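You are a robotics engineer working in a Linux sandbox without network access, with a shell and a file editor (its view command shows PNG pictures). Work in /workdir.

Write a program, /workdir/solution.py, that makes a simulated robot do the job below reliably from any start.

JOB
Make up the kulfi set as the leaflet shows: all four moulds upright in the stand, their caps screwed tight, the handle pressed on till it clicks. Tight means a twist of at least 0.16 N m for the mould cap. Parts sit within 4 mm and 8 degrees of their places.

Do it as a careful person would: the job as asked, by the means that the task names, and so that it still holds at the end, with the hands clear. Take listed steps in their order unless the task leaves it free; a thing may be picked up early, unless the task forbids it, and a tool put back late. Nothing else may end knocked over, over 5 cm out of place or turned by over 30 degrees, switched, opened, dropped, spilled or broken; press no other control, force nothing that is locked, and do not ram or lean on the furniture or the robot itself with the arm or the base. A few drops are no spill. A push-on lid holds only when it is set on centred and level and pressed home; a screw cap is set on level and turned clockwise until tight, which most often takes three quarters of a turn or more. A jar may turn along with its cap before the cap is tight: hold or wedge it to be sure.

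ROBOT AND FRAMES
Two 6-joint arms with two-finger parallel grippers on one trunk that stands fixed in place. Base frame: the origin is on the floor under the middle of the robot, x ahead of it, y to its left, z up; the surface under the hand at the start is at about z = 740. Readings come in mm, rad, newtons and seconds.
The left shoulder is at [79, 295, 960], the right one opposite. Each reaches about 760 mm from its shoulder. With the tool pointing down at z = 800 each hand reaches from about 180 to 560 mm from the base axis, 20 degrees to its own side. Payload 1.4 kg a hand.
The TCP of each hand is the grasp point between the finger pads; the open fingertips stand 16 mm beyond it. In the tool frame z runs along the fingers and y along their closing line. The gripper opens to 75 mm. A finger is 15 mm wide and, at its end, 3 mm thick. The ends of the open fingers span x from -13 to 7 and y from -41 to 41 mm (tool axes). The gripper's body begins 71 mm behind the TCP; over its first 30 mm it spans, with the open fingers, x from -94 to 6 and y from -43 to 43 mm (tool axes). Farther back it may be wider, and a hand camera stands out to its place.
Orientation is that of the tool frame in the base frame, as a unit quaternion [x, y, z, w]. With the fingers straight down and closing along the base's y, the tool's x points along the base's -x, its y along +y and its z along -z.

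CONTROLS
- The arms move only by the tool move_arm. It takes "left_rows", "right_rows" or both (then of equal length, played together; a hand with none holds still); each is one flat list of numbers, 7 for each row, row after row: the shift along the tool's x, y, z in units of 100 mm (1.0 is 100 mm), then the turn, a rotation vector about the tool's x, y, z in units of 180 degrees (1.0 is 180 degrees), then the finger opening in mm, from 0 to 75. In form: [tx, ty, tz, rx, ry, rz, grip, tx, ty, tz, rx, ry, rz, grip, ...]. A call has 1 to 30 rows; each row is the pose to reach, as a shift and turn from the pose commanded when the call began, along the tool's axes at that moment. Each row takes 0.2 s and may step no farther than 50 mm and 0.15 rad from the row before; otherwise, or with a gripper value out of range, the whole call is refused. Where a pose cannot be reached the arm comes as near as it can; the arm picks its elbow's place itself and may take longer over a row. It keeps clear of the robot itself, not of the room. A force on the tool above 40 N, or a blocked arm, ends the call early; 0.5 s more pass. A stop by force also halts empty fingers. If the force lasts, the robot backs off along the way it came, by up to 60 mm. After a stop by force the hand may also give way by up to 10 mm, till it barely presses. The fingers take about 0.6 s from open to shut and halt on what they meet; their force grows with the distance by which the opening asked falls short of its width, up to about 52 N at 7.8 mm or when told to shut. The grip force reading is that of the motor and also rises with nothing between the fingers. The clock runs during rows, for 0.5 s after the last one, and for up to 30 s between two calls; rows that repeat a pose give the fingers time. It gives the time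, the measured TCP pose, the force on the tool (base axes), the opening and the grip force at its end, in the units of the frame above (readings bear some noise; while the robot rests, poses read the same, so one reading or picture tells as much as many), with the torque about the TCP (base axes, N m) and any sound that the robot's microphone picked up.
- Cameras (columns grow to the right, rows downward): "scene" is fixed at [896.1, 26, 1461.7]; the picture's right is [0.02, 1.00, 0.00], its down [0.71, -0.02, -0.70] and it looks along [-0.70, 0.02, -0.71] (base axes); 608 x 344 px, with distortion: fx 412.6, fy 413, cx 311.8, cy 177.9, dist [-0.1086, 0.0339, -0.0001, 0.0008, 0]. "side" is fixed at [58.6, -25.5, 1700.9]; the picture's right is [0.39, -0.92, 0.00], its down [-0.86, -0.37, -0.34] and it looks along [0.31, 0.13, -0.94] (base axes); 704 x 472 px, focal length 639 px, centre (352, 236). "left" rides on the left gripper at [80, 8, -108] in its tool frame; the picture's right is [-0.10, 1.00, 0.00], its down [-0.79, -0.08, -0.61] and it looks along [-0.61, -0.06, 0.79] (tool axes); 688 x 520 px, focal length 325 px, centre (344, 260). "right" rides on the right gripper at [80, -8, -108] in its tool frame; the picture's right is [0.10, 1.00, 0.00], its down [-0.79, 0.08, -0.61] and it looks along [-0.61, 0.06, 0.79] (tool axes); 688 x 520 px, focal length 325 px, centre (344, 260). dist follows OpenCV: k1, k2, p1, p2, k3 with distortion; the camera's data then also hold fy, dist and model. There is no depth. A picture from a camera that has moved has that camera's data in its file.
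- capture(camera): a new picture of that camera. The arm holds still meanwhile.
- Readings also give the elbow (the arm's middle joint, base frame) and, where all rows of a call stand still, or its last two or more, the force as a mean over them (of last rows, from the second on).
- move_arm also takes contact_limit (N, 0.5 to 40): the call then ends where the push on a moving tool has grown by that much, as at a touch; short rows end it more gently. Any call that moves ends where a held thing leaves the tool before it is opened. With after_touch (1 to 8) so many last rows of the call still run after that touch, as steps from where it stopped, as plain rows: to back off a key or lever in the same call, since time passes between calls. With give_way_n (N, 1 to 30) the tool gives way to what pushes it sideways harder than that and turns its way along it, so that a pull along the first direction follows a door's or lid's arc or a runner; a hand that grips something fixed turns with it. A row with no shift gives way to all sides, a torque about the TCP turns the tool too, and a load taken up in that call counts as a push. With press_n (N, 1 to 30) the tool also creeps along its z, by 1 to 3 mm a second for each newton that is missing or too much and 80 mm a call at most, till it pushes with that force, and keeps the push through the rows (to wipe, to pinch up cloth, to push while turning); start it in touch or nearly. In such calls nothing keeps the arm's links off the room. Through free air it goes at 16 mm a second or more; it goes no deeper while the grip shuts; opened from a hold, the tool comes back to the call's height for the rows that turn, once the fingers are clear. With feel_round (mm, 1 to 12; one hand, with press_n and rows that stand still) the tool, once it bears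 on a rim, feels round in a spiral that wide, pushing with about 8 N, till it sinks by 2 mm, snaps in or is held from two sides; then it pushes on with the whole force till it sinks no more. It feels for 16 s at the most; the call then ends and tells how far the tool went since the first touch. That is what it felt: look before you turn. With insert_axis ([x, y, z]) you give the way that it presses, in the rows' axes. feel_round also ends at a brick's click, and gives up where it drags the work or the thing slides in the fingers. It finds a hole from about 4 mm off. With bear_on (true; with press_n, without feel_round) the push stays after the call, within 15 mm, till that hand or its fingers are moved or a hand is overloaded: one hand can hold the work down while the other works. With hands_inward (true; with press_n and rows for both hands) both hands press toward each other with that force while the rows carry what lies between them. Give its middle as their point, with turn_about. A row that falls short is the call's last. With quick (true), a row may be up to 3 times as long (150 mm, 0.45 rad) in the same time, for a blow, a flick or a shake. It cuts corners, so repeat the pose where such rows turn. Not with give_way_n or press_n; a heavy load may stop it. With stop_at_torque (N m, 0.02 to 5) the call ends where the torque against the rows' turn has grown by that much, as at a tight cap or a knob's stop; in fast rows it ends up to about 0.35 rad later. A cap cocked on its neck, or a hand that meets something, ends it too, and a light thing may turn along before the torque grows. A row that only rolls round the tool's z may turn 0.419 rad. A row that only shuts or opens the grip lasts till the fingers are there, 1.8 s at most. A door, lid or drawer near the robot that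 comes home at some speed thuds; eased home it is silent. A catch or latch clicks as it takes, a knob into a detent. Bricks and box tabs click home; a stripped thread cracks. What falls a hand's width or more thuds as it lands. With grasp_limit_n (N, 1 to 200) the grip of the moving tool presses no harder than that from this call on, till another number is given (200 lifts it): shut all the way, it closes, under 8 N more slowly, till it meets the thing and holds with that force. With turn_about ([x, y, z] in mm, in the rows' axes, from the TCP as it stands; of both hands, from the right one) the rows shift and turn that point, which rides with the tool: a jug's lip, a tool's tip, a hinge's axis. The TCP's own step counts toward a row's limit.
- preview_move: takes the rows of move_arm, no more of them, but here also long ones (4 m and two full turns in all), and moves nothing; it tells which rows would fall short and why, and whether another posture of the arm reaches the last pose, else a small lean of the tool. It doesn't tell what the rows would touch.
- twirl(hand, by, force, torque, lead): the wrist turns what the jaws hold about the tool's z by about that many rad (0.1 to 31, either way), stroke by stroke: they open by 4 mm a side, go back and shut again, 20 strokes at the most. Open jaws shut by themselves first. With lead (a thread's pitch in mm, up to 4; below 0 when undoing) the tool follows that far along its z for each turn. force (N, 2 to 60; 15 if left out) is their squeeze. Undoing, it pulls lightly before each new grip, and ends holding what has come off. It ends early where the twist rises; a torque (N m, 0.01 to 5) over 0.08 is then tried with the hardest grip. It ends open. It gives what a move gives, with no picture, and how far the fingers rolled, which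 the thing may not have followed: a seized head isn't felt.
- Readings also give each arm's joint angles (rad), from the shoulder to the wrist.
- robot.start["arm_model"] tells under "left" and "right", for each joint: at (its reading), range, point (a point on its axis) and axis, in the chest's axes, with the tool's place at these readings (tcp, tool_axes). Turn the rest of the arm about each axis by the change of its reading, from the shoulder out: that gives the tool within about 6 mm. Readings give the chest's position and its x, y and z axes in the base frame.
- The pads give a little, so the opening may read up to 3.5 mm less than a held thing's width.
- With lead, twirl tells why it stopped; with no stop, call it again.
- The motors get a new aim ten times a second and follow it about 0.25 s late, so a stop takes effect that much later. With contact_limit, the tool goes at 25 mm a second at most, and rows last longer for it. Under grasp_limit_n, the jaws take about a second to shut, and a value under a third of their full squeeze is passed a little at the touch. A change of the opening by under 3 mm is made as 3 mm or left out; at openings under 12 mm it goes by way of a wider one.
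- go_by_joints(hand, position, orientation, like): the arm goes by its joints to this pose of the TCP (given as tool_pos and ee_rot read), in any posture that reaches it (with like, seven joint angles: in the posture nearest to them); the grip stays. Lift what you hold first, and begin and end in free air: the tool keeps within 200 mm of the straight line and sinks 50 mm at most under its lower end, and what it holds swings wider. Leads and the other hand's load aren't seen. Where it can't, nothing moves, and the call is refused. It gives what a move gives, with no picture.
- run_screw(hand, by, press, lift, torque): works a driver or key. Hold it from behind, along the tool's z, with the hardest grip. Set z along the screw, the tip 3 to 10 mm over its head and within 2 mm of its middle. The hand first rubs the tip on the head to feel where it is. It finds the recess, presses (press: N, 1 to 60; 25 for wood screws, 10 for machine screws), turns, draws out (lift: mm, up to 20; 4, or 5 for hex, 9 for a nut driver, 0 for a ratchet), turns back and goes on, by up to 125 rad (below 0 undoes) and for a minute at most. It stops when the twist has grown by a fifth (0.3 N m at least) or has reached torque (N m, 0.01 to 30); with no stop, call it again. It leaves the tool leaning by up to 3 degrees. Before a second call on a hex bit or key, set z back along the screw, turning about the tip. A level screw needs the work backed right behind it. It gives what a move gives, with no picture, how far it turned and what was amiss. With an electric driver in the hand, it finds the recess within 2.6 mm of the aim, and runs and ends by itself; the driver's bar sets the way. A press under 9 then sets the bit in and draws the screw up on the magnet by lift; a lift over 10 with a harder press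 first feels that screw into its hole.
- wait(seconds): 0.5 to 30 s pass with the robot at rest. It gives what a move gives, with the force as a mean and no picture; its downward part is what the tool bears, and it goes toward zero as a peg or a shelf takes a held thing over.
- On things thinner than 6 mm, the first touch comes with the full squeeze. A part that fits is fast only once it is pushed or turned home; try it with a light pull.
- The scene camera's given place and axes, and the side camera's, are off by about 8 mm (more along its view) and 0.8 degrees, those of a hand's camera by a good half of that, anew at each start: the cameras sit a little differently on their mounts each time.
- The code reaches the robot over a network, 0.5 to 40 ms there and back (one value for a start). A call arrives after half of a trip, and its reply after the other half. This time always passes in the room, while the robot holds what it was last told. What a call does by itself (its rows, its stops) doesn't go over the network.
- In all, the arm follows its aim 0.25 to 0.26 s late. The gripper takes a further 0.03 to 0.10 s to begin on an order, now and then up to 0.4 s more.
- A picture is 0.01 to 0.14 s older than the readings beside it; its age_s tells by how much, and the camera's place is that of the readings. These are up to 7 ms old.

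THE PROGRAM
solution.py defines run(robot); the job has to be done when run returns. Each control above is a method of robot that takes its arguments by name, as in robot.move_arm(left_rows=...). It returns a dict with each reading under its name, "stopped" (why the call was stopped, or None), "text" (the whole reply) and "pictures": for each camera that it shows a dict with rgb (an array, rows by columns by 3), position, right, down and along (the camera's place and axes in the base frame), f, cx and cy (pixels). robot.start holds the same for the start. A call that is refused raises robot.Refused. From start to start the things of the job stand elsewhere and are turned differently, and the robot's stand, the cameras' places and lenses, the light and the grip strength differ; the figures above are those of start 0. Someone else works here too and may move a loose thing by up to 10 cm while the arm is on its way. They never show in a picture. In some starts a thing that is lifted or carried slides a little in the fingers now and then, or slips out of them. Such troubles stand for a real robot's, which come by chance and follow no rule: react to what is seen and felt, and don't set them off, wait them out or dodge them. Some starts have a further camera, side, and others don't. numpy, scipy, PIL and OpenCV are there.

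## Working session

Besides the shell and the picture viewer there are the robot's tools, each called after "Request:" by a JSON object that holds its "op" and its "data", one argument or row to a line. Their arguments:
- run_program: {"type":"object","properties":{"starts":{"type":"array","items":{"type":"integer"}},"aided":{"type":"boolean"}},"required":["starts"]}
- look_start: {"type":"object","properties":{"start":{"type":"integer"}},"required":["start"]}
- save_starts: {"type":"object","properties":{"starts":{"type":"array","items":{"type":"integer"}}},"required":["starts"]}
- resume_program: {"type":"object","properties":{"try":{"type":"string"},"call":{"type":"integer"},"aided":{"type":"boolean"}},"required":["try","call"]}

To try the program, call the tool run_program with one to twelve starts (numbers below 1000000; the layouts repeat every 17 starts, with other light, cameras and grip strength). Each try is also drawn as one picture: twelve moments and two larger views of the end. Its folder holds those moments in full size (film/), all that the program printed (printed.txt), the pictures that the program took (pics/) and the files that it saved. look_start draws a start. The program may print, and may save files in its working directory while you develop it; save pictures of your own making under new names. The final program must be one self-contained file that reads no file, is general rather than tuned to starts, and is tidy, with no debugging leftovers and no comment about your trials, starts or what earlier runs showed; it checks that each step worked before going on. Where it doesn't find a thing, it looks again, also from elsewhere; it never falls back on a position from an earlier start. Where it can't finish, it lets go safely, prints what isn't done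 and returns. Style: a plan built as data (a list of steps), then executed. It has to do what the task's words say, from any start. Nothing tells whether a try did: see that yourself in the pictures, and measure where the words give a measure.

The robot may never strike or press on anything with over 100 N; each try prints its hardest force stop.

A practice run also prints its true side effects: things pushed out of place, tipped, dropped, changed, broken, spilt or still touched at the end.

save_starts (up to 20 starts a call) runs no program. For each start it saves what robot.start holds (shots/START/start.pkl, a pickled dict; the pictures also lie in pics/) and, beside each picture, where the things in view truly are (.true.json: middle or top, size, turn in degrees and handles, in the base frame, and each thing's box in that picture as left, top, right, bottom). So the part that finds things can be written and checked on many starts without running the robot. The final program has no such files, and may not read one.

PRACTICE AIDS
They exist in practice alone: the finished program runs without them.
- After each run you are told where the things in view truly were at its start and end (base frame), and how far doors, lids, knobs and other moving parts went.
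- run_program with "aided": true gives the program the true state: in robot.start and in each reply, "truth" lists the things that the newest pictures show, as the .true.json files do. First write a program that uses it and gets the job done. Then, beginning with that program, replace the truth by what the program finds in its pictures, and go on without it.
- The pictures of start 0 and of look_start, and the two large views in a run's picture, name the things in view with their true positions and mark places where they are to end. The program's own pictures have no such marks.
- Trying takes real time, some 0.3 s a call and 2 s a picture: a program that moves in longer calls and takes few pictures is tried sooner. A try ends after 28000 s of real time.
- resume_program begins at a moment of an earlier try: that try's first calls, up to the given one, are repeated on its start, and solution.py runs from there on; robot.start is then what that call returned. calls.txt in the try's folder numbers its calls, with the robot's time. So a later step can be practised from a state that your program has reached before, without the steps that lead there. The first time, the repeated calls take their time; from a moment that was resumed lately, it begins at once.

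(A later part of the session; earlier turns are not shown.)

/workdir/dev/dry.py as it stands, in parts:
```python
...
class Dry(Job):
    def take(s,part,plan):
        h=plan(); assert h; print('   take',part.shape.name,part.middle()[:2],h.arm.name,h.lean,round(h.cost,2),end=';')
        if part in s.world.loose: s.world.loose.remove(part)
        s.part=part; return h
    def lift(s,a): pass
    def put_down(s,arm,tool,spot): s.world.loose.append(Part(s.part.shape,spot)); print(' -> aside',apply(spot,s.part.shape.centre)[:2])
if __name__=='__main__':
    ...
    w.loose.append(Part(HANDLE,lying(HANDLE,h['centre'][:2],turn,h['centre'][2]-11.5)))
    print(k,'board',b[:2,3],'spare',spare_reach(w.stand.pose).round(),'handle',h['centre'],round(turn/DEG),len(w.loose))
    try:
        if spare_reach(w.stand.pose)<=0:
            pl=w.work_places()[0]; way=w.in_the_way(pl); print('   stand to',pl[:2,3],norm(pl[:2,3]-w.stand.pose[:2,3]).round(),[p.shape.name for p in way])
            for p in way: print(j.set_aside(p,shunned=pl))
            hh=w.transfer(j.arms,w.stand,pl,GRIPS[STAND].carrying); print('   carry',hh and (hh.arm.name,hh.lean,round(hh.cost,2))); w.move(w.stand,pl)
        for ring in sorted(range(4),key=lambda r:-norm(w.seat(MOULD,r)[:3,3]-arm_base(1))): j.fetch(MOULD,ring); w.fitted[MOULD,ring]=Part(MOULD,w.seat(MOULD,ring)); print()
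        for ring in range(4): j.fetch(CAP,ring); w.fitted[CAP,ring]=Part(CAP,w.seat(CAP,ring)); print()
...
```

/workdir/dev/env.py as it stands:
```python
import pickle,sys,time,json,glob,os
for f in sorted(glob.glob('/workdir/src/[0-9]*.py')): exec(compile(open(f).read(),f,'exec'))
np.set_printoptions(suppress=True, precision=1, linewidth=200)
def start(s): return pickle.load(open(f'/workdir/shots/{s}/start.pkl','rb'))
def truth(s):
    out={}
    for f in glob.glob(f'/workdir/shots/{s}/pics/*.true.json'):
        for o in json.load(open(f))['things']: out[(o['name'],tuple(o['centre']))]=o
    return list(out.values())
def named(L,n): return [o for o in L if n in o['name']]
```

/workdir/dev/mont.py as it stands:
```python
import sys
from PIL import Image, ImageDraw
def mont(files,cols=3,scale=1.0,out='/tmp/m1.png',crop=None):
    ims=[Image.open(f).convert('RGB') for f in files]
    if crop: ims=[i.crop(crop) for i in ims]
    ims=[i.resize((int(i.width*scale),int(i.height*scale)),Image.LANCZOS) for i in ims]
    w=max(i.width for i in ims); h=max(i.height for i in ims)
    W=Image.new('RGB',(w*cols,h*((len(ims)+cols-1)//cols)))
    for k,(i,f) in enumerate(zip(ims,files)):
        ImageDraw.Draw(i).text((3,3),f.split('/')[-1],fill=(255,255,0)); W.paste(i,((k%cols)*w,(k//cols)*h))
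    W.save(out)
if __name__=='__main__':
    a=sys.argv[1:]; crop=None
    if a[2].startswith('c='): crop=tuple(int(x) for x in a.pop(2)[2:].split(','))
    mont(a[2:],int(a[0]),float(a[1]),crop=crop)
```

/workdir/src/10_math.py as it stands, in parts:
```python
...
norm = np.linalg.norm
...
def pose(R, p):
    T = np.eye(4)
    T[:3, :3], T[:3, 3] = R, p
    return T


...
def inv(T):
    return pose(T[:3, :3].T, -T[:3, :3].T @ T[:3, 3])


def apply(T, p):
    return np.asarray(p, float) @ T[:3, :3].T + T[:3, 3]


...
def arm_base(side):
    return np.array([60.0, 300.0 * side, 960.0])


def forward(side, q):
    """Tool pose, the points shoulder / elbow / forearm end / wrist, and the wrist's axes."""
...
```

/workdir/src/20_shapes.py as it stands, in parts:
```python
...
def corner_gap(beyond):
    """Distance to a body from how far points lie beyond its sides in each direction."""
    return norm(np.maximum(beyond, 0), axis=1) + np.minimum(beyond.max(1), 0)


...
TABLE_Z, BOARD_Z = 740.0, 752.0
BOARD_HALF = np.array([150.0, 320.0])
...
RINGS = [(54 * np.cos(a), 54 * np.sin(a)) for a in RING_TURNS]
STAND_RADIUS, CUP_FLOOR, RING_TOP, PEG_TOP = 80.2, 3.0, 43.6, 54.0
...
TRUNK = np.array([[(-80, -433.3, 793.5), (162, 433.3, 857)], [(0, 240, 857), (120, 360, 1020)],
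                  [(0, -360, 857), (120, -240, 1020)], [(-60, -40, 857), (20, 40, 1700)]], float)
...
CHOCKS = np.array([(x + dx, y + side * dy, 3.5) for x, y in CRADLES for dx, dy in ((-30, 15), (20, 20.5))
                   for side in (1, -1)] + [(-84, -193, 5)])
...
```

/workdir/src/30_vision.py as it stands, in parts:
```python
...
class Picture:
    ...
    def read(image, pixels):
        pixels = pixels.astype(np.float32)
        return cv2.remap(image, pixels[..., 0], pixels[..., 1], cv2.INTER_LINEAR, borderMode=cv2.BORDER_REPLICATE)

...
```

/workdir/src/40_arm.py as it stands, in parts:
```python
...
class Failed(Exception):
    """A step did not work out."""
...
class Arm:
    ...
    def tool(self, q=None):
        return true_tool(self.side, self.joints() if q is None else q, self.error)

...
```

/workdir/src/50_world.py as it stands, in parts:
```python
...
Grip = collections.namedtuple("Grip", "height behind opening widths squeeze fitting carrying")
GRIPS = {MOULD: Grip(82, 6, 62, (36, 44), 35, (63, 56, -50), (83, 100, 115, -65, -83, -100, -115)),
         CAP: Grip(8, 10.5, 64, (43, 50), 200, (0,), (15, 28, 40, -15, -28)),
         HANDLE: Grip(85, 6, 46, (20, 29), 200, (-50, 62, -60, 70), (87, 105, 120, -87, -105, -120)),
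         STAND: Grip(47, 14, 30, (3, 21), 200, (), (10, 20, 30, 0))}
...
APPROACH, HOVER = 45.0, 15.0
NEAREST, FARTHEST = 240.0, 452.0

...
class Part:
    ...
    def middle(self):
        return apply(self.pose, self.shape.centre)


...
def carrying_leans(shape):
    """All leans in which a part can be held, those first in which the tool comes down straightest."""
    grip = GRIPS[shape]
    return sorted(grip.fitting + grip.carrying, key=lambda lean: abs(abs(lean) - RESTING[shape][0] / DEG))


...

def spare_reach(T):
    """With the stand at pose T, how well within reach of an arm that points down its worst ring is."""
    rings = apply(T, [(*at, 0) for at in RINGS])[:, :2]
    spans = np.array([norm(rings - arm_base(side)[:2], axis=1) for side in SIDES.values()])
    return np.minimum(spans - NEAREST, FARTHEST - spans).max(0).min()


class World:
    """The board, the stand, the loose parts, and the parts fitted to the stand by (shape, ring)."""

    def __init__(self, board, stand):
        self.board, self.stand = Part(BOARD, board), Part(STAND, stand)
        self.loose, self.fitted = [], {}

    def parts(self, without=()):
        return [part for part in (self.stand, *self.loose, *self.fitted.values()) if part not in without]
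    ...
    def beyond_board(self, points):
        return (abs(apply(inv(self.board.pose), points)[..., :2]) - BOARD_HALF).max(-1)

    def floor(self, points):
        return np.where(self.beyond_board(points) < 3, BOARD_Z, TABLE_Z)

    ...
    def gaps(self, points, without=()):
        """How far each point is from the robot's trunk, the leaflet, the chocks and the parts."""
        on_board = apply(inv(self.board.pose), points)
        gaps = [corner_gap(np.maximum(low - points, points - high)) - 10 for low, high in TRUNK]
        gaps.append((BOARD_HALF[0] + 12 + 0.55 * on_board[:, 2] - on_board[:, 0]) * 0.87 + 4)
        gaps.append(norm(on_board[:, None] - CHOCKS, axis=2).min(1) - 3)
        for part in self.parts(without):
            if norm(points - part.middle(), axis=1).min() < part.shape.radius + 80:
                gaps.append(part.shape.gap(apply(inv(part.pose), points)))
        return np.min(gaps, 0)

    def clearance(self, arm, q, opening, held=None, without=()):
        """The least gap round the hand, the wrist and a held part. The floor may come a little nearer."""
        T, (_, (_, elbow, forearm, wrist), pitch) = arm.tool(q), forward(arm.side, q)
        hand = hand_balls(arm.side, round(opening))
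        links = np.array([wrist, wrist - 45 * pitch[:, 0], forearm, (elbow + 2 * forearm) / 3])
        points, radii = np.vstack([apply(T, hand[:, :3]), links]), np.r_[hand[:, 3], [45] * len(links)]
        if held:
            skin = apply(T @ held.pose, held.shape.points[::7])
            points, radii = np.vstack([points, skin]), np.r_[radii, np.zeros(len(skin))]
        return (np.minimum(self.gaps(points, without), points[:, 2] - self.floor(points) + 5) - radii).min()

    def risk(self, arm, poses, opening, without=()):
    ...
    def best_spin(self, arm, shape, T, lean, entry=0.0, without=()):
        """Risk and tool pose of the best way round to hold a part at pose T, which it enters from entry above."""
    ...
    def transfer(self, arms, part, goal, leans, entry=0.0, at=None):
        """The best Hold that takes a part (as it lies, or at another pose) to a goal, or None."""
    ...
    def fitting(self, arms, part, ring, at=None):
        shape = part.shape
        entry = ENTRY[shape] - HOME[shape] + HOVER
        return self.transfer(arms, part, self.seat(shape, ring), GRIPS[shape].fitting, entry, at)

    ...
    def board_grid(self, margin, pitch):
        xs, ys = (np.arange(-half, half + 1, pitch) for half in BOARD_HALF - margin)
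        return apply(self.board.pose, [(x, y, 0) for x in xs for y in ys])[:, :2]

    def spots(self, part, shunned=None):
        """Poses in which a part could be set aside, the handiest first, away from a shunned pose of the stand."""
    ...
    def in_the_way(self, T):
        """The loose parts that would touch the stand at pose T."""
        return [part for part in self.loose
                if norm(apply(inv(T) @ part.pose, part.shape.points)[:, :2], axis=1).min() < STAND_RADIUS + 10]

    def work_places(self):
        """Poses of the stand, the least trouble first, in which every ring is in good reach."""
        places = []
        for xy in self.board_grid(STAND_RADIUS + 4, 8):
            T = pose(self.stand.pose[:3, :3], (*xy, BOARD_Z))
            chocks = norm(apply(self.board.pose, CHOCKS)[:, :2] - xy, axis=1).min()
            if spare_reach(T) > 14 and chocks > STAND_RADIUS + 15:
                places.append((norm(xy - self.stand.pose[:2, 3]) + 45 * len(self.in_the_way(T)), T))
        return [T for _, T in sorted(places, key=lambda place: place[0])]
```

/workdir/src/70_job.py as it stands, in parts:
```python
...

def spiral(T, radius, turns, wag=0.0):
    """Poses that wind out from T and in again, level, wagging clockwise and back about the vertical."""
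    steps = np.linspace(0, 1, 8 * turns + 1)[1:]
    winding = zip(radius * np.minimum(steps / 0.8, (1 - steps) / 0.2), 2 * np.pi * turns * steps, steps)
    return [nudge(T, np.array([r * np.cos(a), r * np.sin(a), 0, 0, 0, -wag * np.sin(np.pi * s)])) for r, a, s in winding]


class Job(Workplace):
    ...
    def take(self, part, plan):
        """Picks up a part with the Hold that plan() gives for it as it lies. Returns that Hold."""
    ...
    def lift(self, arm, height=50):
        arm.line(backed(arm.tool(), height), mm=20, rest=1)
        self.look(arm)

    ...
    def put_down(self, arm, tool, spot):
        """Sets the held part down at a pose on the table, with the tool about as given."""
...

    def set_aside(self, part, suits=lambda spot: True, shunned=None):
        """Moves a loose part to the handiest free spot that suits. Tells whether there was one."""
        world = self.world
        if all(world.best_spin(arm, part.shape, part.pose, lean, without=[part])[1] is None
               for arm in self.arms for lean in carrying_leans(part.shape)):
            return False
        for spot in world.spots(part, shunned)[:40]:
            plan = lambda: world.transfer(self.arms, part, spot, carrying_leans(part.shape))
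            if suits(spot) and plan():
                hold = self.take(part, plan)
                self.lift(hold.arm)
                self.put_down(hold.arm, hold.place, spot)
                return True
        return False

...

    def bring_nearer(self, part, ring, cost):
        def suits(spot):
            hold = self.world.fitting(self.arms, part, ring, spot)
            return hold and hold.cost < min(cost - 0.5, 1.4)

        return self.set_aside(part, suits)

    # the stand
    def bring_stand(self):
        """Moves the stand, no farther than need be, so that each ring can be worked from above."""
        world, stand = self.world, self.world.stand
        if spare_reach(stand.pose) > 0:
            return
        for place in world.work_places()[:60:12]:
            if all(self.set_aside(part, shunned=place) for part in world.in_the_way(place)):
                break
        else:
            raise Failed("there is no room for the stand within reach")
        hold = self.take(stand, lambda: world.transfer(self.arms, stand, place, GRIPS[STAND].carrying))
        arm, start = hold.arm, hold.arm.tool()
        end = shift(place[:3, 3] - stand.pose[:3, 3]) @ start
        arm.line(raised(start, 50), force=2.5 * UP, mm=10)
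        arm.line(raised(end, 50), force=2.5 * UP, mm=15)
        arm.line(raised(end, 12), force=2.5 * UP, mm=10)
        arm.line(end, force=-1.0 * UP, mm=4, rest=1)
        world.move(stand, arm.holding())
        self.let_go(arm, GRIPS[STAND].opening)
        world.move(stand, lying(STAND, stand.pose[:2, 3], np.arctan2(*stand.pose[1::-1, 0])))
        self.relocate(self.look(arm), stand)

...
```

```bash
cd /workdir; python3 - <<'E'
p='/workdir/src/50_world.py'; s=open(p).read()
s=s.replace('''(63, 56, -50), (83, 100, 115, -65, -83, -100, -115))''','''(63, 70, 75, 56, -50), (83, 100, 115, -65, -83, -100, -115))''')
s=s.replace('''(0,), (15, 28, 40, -15, -28))''','''(0,), (15, 28, 38, -15, -25, -34))''')
s=s.replace('''(-50, 62, -60, 70), (87, 105, 120, -87, -105, -120))''','''(-55, 62, -65, 72), (87, 105, 120, -87, -105, -120))''')
s=s.replace('''        gaps = [corner_gap(np.maximum(low - points, points - high)) - 10 for low, high in TRUNK]
        gaps.append((BOARD_HALF[0] + 12 + 0.55 * on_board[:, 2] - on_board[:, 0]) * 0.87 + 4)
        gaps.append(norm(on_board[:, None] - CHOCKS, axis=2).min(1) - 3)
''','''        gaps = [trunk_gap(points) - 4, (BOARD_HALF[0] + 17 + 0.55 * on_board[:, 2] - on_board[:, 0]) * 0.87,
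                norm(on_board[:, None] - CHOCKS, axis=2).min(1) - 3]
''')
s=s.replace('''        T, (_, (_, elbow, forearm, wrist), pitch) = arm.tool(q), forward(arm.side, q)
''','''        T, (as_read, (_, elbow, forearm, wrist), pitch) = arm.tool(q), forward(arm.side, q)
''')
s=s.replace('''        return (np.minimum(self.gaps(points, without), points[:, 2] - self.floor(points) + 5) - radii).min()
''','''        gaps = [self.gaps(points, without), points[:, 2] - self.floor(points) + 5,
                trunk_gap(apply(as_read @ inv(T), points)) - 8]
        return (np.min(gaps, 0) - radii).min()
''')
a=s.index("def spare_reach("); b=s.index("class World:")
s=s[:a]+'''def trunk_gap(points):
    return np.min([corner_gap(np.maximum(low - points, points - high)) for low, high in TRUNK], 0)


def spare_reach(arms, T):
    """With the stand at pose T, by how much each ring is in reach: of one arm to screw, of both to set caps."""
    rings = apply(T, [(*at, 0) for at in RINGS])[:, :2]
    spans = np.array([norm(rings - (arm_base(arm.side) + arm.error[:3])[:2], axis=1) for arm in arms])
    return min(SCREW_REACH - spans.min(0).max(), SET_REACH - spans.max())


'''+s[b:]
s=s.replace("NEAREST, FARTHEST = 240.0, 452.0","SCREW_REACH, SET_REACH, NEAREST_STAND = 455.0, 505.0, 345.0")
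a=s.index("    def work_places(")
s=s[:a]+'''    def work_places(self, arms):
        """Poses for the stand that bring its rings well within reach, the least trouble first."""
        places = []
        for xy in self.board_grid(STAND_RADIUS - 16, 8):
            T = pose(self.stand.pose[:3, :3], (*xy, BOARD_Z))
            if xy[0] > NEAREST_STAND and norm(apply(self.board.pose, CHOCKS)[:, :2] - xy, axis=1).min() > STAND_RADIUS + 15:
                overhang = max(self.beyond_board(T[:3, 3]) + STAND_RADIUS, 0)
                places.append((max(20 - spare_reach(arms, T), 0) + 0.15 * norm(xy - self.stand.pose[:2, 3])
                               + 0.5 * overhang + 8 * len(self.in_the_way(T)), T))
        return [T for _, T in sorted(places, key=lambda place: place[0])]


'''
open(p,'w').write(s)

p='/workdir/src/70_job.py'; s=open(p).read()
a=s.index("    def set_aside("); b=s.index("    # the stand")
s=s[:a]+'''    def set_aside(self, part, onward=lambda spot: 0.0, shunned=None):
        """Moves a loose part to a free spot, where its onward way is easy. Tells whether there was one."""
        world, leans = self.world, carrying_leans(part.shape)
        if all(world.best_spin(arm, part.shape, part.pose, lean, without=[part])[1] is None
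               for arm in self.arms for lean in leans):
            return False
        least, best = np.inf, None
        for rank, spot in enumerate(world.spots(part, shunned)[:60]):
            cost = 0.1 * rank + onward(spot) if 0.1 * rank < least else np.inf
            if cost < least:
                cost += cost_of(world.transfer(self.arms, part, spot, leans))
                least, best = min((least, best), (cost, spot), key=lambda option: option[0])
        if best is not None:
            hold = self.take(part, lambda: world.transfer(self.arms, part, best, leans))
            self.lift(hold.arm)
            self.put_down(hold.arm, hold.place, best)
        return best is not None

    def fetch(self, shape, ring):
        """Picks up a part of this shape in a way that suits its place, first moving things if need be."""
        world = self.world
        for _ in range(4):
            costs = {part: cost_of(world.fitting(self.arms, part, ring)) for part in world.loose if part.shape is shape}
            if not costs:
                raise Failed(f"no loose {shape.name} is to be seen")
            easiest = min(costs, key=costs.get)
            if costs[easiest] > EASY and any(self.bring_nearer(part, ring) for part in costs):
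                continue
            if costs[easiest] < np.inf:
                hold = self.take(easiest, lambda: world.fitting(self.arms, easiest, ring))
                self.lift(hold.arm)
                return hold
            crowding = {other: min(norm(other.middle() - part.middle()) for part in costs)
                        for other in world.loose if other not in costs}
            if not any(crowding[other] < 130 and self.set_aside(other) for other in sorted(crowding, key=crowding.get)):
                break
        raise Failed(f"no {shape.name} lies so that it can be taken")

    def bring_nearer(self, part, ring):
        def onward(spot):
            cost = cost_of(self.world.fitting(self.arms, part, ring, spot))
            return cost if cost < EASY - 0.3 else np.inf

        return self.set_aside(part, onward)

'''+s[b:]
s=s.replace("if spare_reach(stand.pose) > 0:","if spare_reach(self.arms, stand.pose) > 0:")
s=s.replace("world.work_places()[:60:12]","world.work_places(self.arms)[:60:12]")
s=s.replace('''def spiral(''','''EASY = 1.6


def cost_of(hold):
    return hold.cost if hold else np.inf


def spiral(''')
open(p,'w').write(s)
E
sed -i 's/spare_reach(w.stand.pose)/spare_reach(j.arms,w.stand.pose)/g; s/work_places()/work_places(j.arms)/; s/,\[p.shape.name for p in way\])/,spare_reach(j.arms,pl).round(),[p.shape.name for p in way])/' dev/dry.py
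sed -i "s/print('   take',part.shape.name,part.middle()\[:2\],h.arm.name,h.lean,round(h.cost,2),end=';')/print(' ',part.shape.name,part.middle()[:2].round().astype(int),h.arm.name[0],h.lean,'%.1f'%h.cost,end='')/; s/print(' -> aside',apply(spot,s.part.shape.centre)\[:2\])/print(' ->',apply(spot,s.part.shape.centre)[:2].round().astype(int),end='')/; s/; print()$/; print(end=';')/" dev/dry.py
python3 dev/dry.py 0 1 2 3 5 6 7 8 > /tmp/a.txt & python3 dev/dry.py 9 10 11 12 13 14 15 16 > /tmp/b.txt; wait; cat /tmp/a.txt /tmp/b.txt
```

```text
0 board [365.  55.] spare -51.0 handle [266.0, -197.0, 763.0] 100 9
   stand to [359.2   7.2] 73.0 22.0 []
   carry ('left', 10, np.float64(0.05))
  mould [298 320] l 63 0.0;  mould [298 245] l 63 0.0;  mould [433 245] l 83 0.0 -> [298 245]  mould [298 245] l 63 0.0;  mould [433 320] l 83 0.0 -> [298 245]  mould [298 245] l 63 0.2;  cap [ 289 -102] l 0 0.2;  cap [282 121] l 0 0.1;  cap [ 363 -234] r 0 0.0;  cap [ 456 -157] r 0 0.2;  handle [ 266 -197] r 72 1.2;   time 6
1 board [465. 105.] spare -158.0 handle [362.0, 175.0, 763.0] 110 9
   stand to [379.2   9.2] 166.0 6.0 []
   carry ('left', 20, np.float64(0.13))
  mould [398 295] l 70 0.4;  mould [398 370] l 70 0.5;  mould [533 295] l 100 0.3 -> [398 295]  mould [398 295] l 70 0.4;  mould [533 370] l 100 0.3 -> [398 295]  mould [398 295] l 70 0.6;  cap [ 519 -224] r 38 1.1 -> [446 186]  cap [446 186] l 0 0.2;  cap [ 389 -133] r 0 0.3;  cap [ 433 -224] r 0 0.2;  cap [525 -47] r 15 0.5 -> [ 356 -174]  cap [ 356 -174] r 0 0.3;  handle [362 175] l 62 1.1;   time 14
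2 board [365.  55.] spare -51.0 handle [363.0, -272.0, 757.0] 280 9
   stand to [351.2  15.2] 75.0 22.0 []
   carry ('left', 10, np.float64(0.05))
  mould [298 320] l 63 0.0;  mould [298 245] l 63 0.1;  mould [433 245] l 83 0.0 -> [298 245]  mould [298 245] l 63 0.1;  mould [433 320] l 83 0.0 -> [298 245]  mould [298 245] l 63 0.2;  cap [ 448 -177] r 0 0.8;  cap [ 275 -216] r 0 0.2;  cap [413 -88] r 0 0.1;  cap [ 485 -277] r 0 0.3;  handle [ 363 -272] r 62 0.2;   time 6
3 board [365. 105.] spare -87.0 handle [445.0, -195.0, 763.0] 0 9
   stand to [351.2  17.2] 109.0 20.0 ['cap']
  cap [439 -24] r 0 0.1 -> [ 406 -114]True
   carry ('left', 10, np.float64(0.04))
  mould [298 295] l 63 0.0;  mould [298 370] l 63 0.1;  mould [433 295] l 83 0.0 -> [298 295]  mould [298 295] l 63 0.1;  mould [433 370] l 83 0.0 -> [298 295]  mould [298 295] l 63 0.2;  cap [284 -95] l 0 0.2;  cap [ 406 -114] r 0 0.2;  cap [ 326 -200] r 0 0.0;  cap [ 505 -229] r 28 1.1 -> [ 346 -144]  cap [ 346 -144] r 0 0.2;  handle [ 445 -195] r 105 0.4 -> [ 333 -157]  handle [ 333 -157] r 72 0.4;   time 14
5 board [465.  55.] spare -126.0 handle [417.0, -200.0, 763.0] 80 9
   stand to [379.2  -0.8] 147.0 12.0 []
   carry ('left', 20, np.float64(0.14))
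  mould [398 320] l 70 0.4;  mould [398 245] l 70 0.4;  mould [533 245] l 100 0.3 -> [398 245]  mould [398 245] l 70 0.5;  mould [533 320] l 100 0.3 -> [398 245]  mould [398 245] l 70 0.6;  cap [359 131] l 0 0.3;  cap [ 499 -271] r 0 0.3;  cap [ 584 -272] r 0 1.0;  cap [ 581 -182] r 15 0.6 -> [ 356 -194]  cap [ 356 -194] r 0 0.3;  handle [ 417 -200] r 105 0.4 -> [ 373 -207]  handle [ 373 -207] r 72 0.6;   time 11
6 board [415.  55.] spare -87.0 handle [430.0, 163.0, 765.0] 100 9
   stand to [369.2  -0.8] 111.0 20.0 ['cap', 'cap']
  cap [316 -50] r 0 0.0 -> [ 366 -224]True
  cap [323  82] r 0 0.1 -> [ 426 -134]True
   carry ('left', 10, np.float64(0.05))
  mould [348 320] l 70 0.1;  mould [348 245] l 63 0.5;  mould [483 245] l 100 0.3 -> [348 320]  mould [348 320] l 70 0.1;  mould [483 320] l 83 0.2 -> [348 320]  mould [348 320] l 70 0.3;  cap [333 162] l 0 0.2;  cap [ 366 -224] r 0 0.2;  cap [ 426 -134] r 0 0.0;  cap [ 527 -136] r 0 0.4;  handle [430 163] l 62 0.4;   time 10
7 board [415.   5.] spare -62.0 handle [317.0, 14.0, 763.0] 80 9
   stand to [361.2   5.2] 104.0 22.0 ['handle']
  handle [317  14] r 87 0.0 -> [ 323 -167]True
   carry ('left', 20, np.float64(0.15))
  mould [348 270] l 70 0.1;  mould [348 195] l 70 0.2;  mould [483 195] l 100 0.3 -> [348 195]  mould [348 195] l 70 0.2;  mould [483 270] l 83 0.3 -> [348 195]  mould [348 195] l 70 0.3;  cap [ 321 -294] r 0 0.8;  cap [ 404 -281] r 0 0.2;  cap [ 423 -169] r 0 0.0;  FAILED no cap lies so that it can be taken [('cap', array([ 575., -265.,  757.])), ('handle', array([ 323.1, -166.9,  763.5]))]
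   time 6
8 board [365. 105.] spare -87.0 handle [348.0, -65.0, 763.0] 130 9
   stand to [351.2  17.2] 109.0 20.0 ['cap', 'handle']
  cap [433 -26] l 0 0.2 -> [256 126]True
  handle [348 -65] l -87 0.1 -> [423 233]True
   carry ('left', 10, np.float64(0.04))
  mould [298 295] l 63 0.0;  mould [298 370] l 63 0.1;  mould [433 295] l 83 0.0 -> [298 295]  mould [298 295] l 63 0.1;  mould [433 370] l 83 0.0 -> [298 295]  mould [298 295] l 63 0.2;  cap [256 126] l 0 0.2;  cap [ 263 -155] l 0 0.2;  cap [ 405 -211] r 0 0.0;  cap [ 437 -126] r 0 0.2;  handle [423 233] l -87 1.6 -> [ 363 -157]  handle [ 363 -157] r 72 0.8;   time 13
9 board [415. 105.] spare -122.0 handle [543.0, -124.0, 759.0] 0 9
   stand to [361.2   9.2] 141.0 19.0 ['cap']
  cap [397 -27] l 0 0.1 -> [336 186]True
   carry ('left', 10, np.float64(0.04))
  mould [348 295] l 70 0.1;  mould [348 370] l 70 0.2;  mould [483 295] l 83 0.2 -> [348 295]  mould [348 295] l 70 0.2;  mould [483 370] l 100 0.3 -> [348 295]  mould [348 295] l 70 0.3;  cap [336 186] l 0 0.2;  cap [ 330 -155] r 0 0.2;  cap [ 496 -223] r 0 0.1;  cap [502 -45] r 0 0.6;  FAILED no handle lies so that it can be taken [('handle', array([ 543., -124.,  759.]))]
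   time 7
10 board [315.  55.] spare -17.0 handle [210.0, -12.0, 763.0] 120 9
   stand to [349.2  15.2] 43.0 23.0 ['cap']
  cap [340 -69] r 0 0.0 -> [ 386 -224]True
   carry ('right', 10, np.float64(0.05))
  mould [248 320] l 63 0.0;  mould [248 245] l 63 0.1;  mould [383 245] l 83 0.0 -> [248 245]  mould [248 245] l 63 0.1;  mould [383 320] l 83 0.0 -> [248 245]  mould [248 245] l 63 0.2;  cap [ 386 -224] r 0 0.7;  cap [ 339 -154] r 0 0.2;  cap [223  73] l -15 1.6 -> [ 356 -134]  cap [ 356 -134] r 0 0.0;  cap [ 225 -203] r -15 0.6 -> [ 356 -164]  cap [ 356 -164] r 0 0.2;  FAILED no handle lies so that it can be taken [('handle', array([210., -12., 763.]))]
   time 26
11 board [415. -45.] spare -81.0 handle [421.0, -373.0, 757.0] 230 9
   stand to [361.2  -4.8] 111.0 22.0 ['cap']
  cap [317 -82] r 0 0.0 -> [ 306 -144]True
   carry ('right', 10, np.float64(0.05))
  mould [348 220] l 70 0.1;  mould [348 145] l 70 0.2;  mould [483 145] l 100 0.3 -> [348 145]  mould [348 145] l 70 0.2;  mould [483 220] l 100 0.3 -> [348 145]  mould [348 145] l 70 0.4;  cap [ 306 -144] l 0 0.5;  cap [ 494 -291] r 0 0.2;  cap [ 382 -184] r 0 0.0;  cap [ 340 -329] r 0 0.2;  handle [ 421 -373] r 62 0.3;   time 9
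12 board [465.   5.] spare -106.0 handle [428.0, -233.0, 763.0] 100 9
   stand to [379.2  -2.8] 136.0 10.0 ['cap']
  cap [368 -43] r 0 0.0 -> [ 476 -154]True
   carry ('left', 30, np.float64(0.25))
  mould [398 270] l 70 0.4;  mould [398 195] l 70 0.5;  mould [533 195] l 100 0.3 -> [398 270]  mould [398 270] l 70 0.4;  mould [533 270] l 100 0.3 -> [398 270]  mould [398 270] l 70 0.6;  cap [ 476 -154] r 0 1.0;  cap [ 369 -305] r 0 0.2;  cap [ 384 -128] r 0 0.1;  cap [ 529 -231] r 0 0.3;  handle [ 428 -233] r 72 0.5;   time 7
13 board [365.   5.] spare -20.0 handle [263.0, -215.0, 763.0] 320 9
   stand to [375.2   5.2] 40.0 12.0 []
   carry ('left', 10, np.float64(0.05))
  mould [298 270] l 63 0.0;  mould [298 195] l 63 0.0;  mould [433 195] l 83 0.0 -> [298 195]  mould [298 195] l 63 0.0;  mould [433 270] l 83 0.0 -> [298 195]  mould [298 195] l 63 0.1;  cap [271 -46] l 0 0.7;  cap [ 418 -248] r 0 0.3;  cap [ 378 -134] r 0 0.1;  cap [ 345 -321] r 0 0.3;  handle [ 263 -215] r 62 0.4;   time 6
14 board [465.   5.] spare -106.0 handle [615.0, -293.0, 758.0] 30 9
   stand to [379.2  -2.8] 136.0 10.0 ['cap']
  cap [381 -70] r 0 0.0 -> [ 356 -274]True
   carry ('left', 30, np.float64(0.25))
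  mould [398 270] l 70 0.4;  mould [398 195] l 70 0.5;  mould [533 195] l 100 0.3 -> [398 270]  mould [398 270] l 70 0.4;  mould [533 270] l 100 0.3 -> [398 270]  mould [398 270] l 70 0.6;  cap [ 356 -274] r 0 1.0;  cap [ 465 -277] r 0 0.2;  cap [ 540 -287] r 0 0.2;  cap [ 574 -140] r 28 0.8 -> [ 386 -274]  cap [ 386 -274] r 0 0.3;  FAILED no handle lies so that it can be taken [('handle', array([ 615., -293.,  758.]))]
   time 13
15 board [415.  55.] spare -87.0 handle [323.0, -17.0, 763.0] 200 9
   stand to [353.2  15.2] 119.0 21.0 ['handle']
  handle [323 -17] l 87 0.2 -> [383 183]True
   carry ('left', 10, np.float64(0.05))
  mould [348 320] l 70 0.1;  mould [348 245] l 70 0.2;  mould [483 245] l 100 0.3 -> [348 245]  mould [348 245] l 70 0.2;  mould [483 320] l 83 0.2 -> [348 245]  mould [348 245] l 70 0.3;  cap [ 359 -100] l 0 0.7;  cap [ 344 -241] r 0 0.2;  cap [ 465 -133] r 0 0.0;  cap [ 461 -274] r 0 0.3;  handle [383 183] l 72 1.1;   time 7
16 board [315. -45.] spare -9.0 handle [433.0, -209.0, 763.0] 190 9
   stand to [349.2 -20.8] 29.0 19.0 []
   carry ('left', 10, np.float64(0.05))
  mould [248 220] l 63 0.0;  mould [248 145] l 63 0.0;  mould [383 145] l 83 0.0 -> [248 145]  mould [248 145] l 63 0.0;  mould [383 220] l 83 0.0 -> [248 145]  mould [248 145] l 63 0.1;  cap [ 356 -355] r 0 0.4;  cap [ 262 -322] r 0 0.1;  cap [ 220 -176] r -15 0.6 -> [ 386 -324]  cap [ 386 -324] r 0 0.0;  FAILED no cap lies so that it can be taken [('cap', array([ 482., -354.,  755.])), ('handle', array([ 433., -209.,  763.]))]
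   time 10
```

```bash
cd /workdir; cat > /tmp/t.py <<'E'
exec(open('/workdir/dev/replay.py').read())
for k in range(17):
    T=truth(k); b=np.array(named(T,'board')[0]['centre']); L=named(T,'leaflet')
    print(k,b[:2],[(np.array(o['centre'])-[*b[:2],0],o['yaw'],o['tilt'],o.get('size')) for o in L],[(o['name'][-6:],np.array(o['centre'])-[*b[:2],0],o['tilt']) for o in T if ('cap' in o['name'] or 'handle' in o['name']) and o['centre'][0]-b[0]>105])
print(L)
E
python3 /tmp/t.py | cut -c1-400; python3 dev/mont.py 3 1.0 shots/9/pics/000_side.png shots/14/pics/000_side.png shots/7/pics/000_side.png shots/9/pics/000_scene.png shots/14/pics/000_scene.png shots/7/pics/000_scene.png
```

```text
0 [365.  55.] [(array([275.,   5., 873.]), -94.0, 0, [420.0, 193.0, 265.0])] []
1 [465. 105.] [] []
2 [365.  55.] [(array([284., -68., 873.]), -93.0, 0, [420.0, 193.0, 265.0])] [('ld cap', array([ 120., -332.,  756.]), 21)]
3 [365. 105.] [(array([302.,  16., 873.]), -92.0, 0, [420.0, 193.0, 265.0])] [('ld cap', array([ 140., -334.,  755.]), 18)]
4 [465. 105.] [] [('ld cap', array([ 133., -267.,  760.]), 0)]
5 [465.  55.] [(array([283.,  99., 873.]), -87.0, 0, [420.0, 193.0, 265.0])] [('ld cap', array([ 116., -237.,  760.]), 0), ('ld cap', array([ 119., -327.,  758.]), 25)]
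6 [415.  55.] [(array([283.,  75., 873.]), -91.0, 0, [420.0, 193.0, 265.0])] [('ld cap', array([ 112., -191.,  760.]), 0)]
7 [415.   5.] [(array([300.,  15., 873.]), -79.0, 0, [420.0, 193.0, 265.0])] [('ld cap', array([ 160., -270.,  757.]), 23)]
8 [365. 105.] [(array([297., -35., 873.]), -90.0, 0, [420.0, 193.0, 265.0])] []
9 [415. 105.] [(array([270.,  69., 873.]), -92.0, 0, [420.0, 193.0, 265.0])] [('handle', array([ 128., -229.,  759.]), 93)]
10 [315.  55.] [(array([294.,  84., 873.]), -94.0, 0, [420.0, 193.0, 265.0])] []
11 [415. -45.] [(array([291., -37., 873.]), -90.0, 0, [420.0, 193.0, 265.0])] []
12 [465.   5.] [] []
13 [365.   5.] [(array([278.,  62., 873.]), -85.0, 0, [420.0, 193.0, 265.0])] []
14 [465.   5.] [] [('ld cap', array([ 109., -145.,  760.]), 0), ('handle', array([ 150., -298.,  758.]), 97)]
15 [415.  55.] [(array([292., -41., 873.]), -96.0, 0, [420.0, 193.0, 265.0])] []
16 [315. -45.] [(array([299.,  20., 873.]), -96.0, 0, [420.0, 193.0, 265.0])] [('ld cap', array([ 167., -309.,  755.]), 17), ('handle', array([ 118., -164.,  763.]), 85)]
[{'name': 'kulfi set leaflet', 'centre': [614.0, -25.0, 873.0], 'size': [420.0, 193.0, 265.0], 'yaw': -96.0, 'tilt': 0, 'foot_top_z': [740.0, 1005.0], 'box': [121, 300, 449, 520]}]
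```

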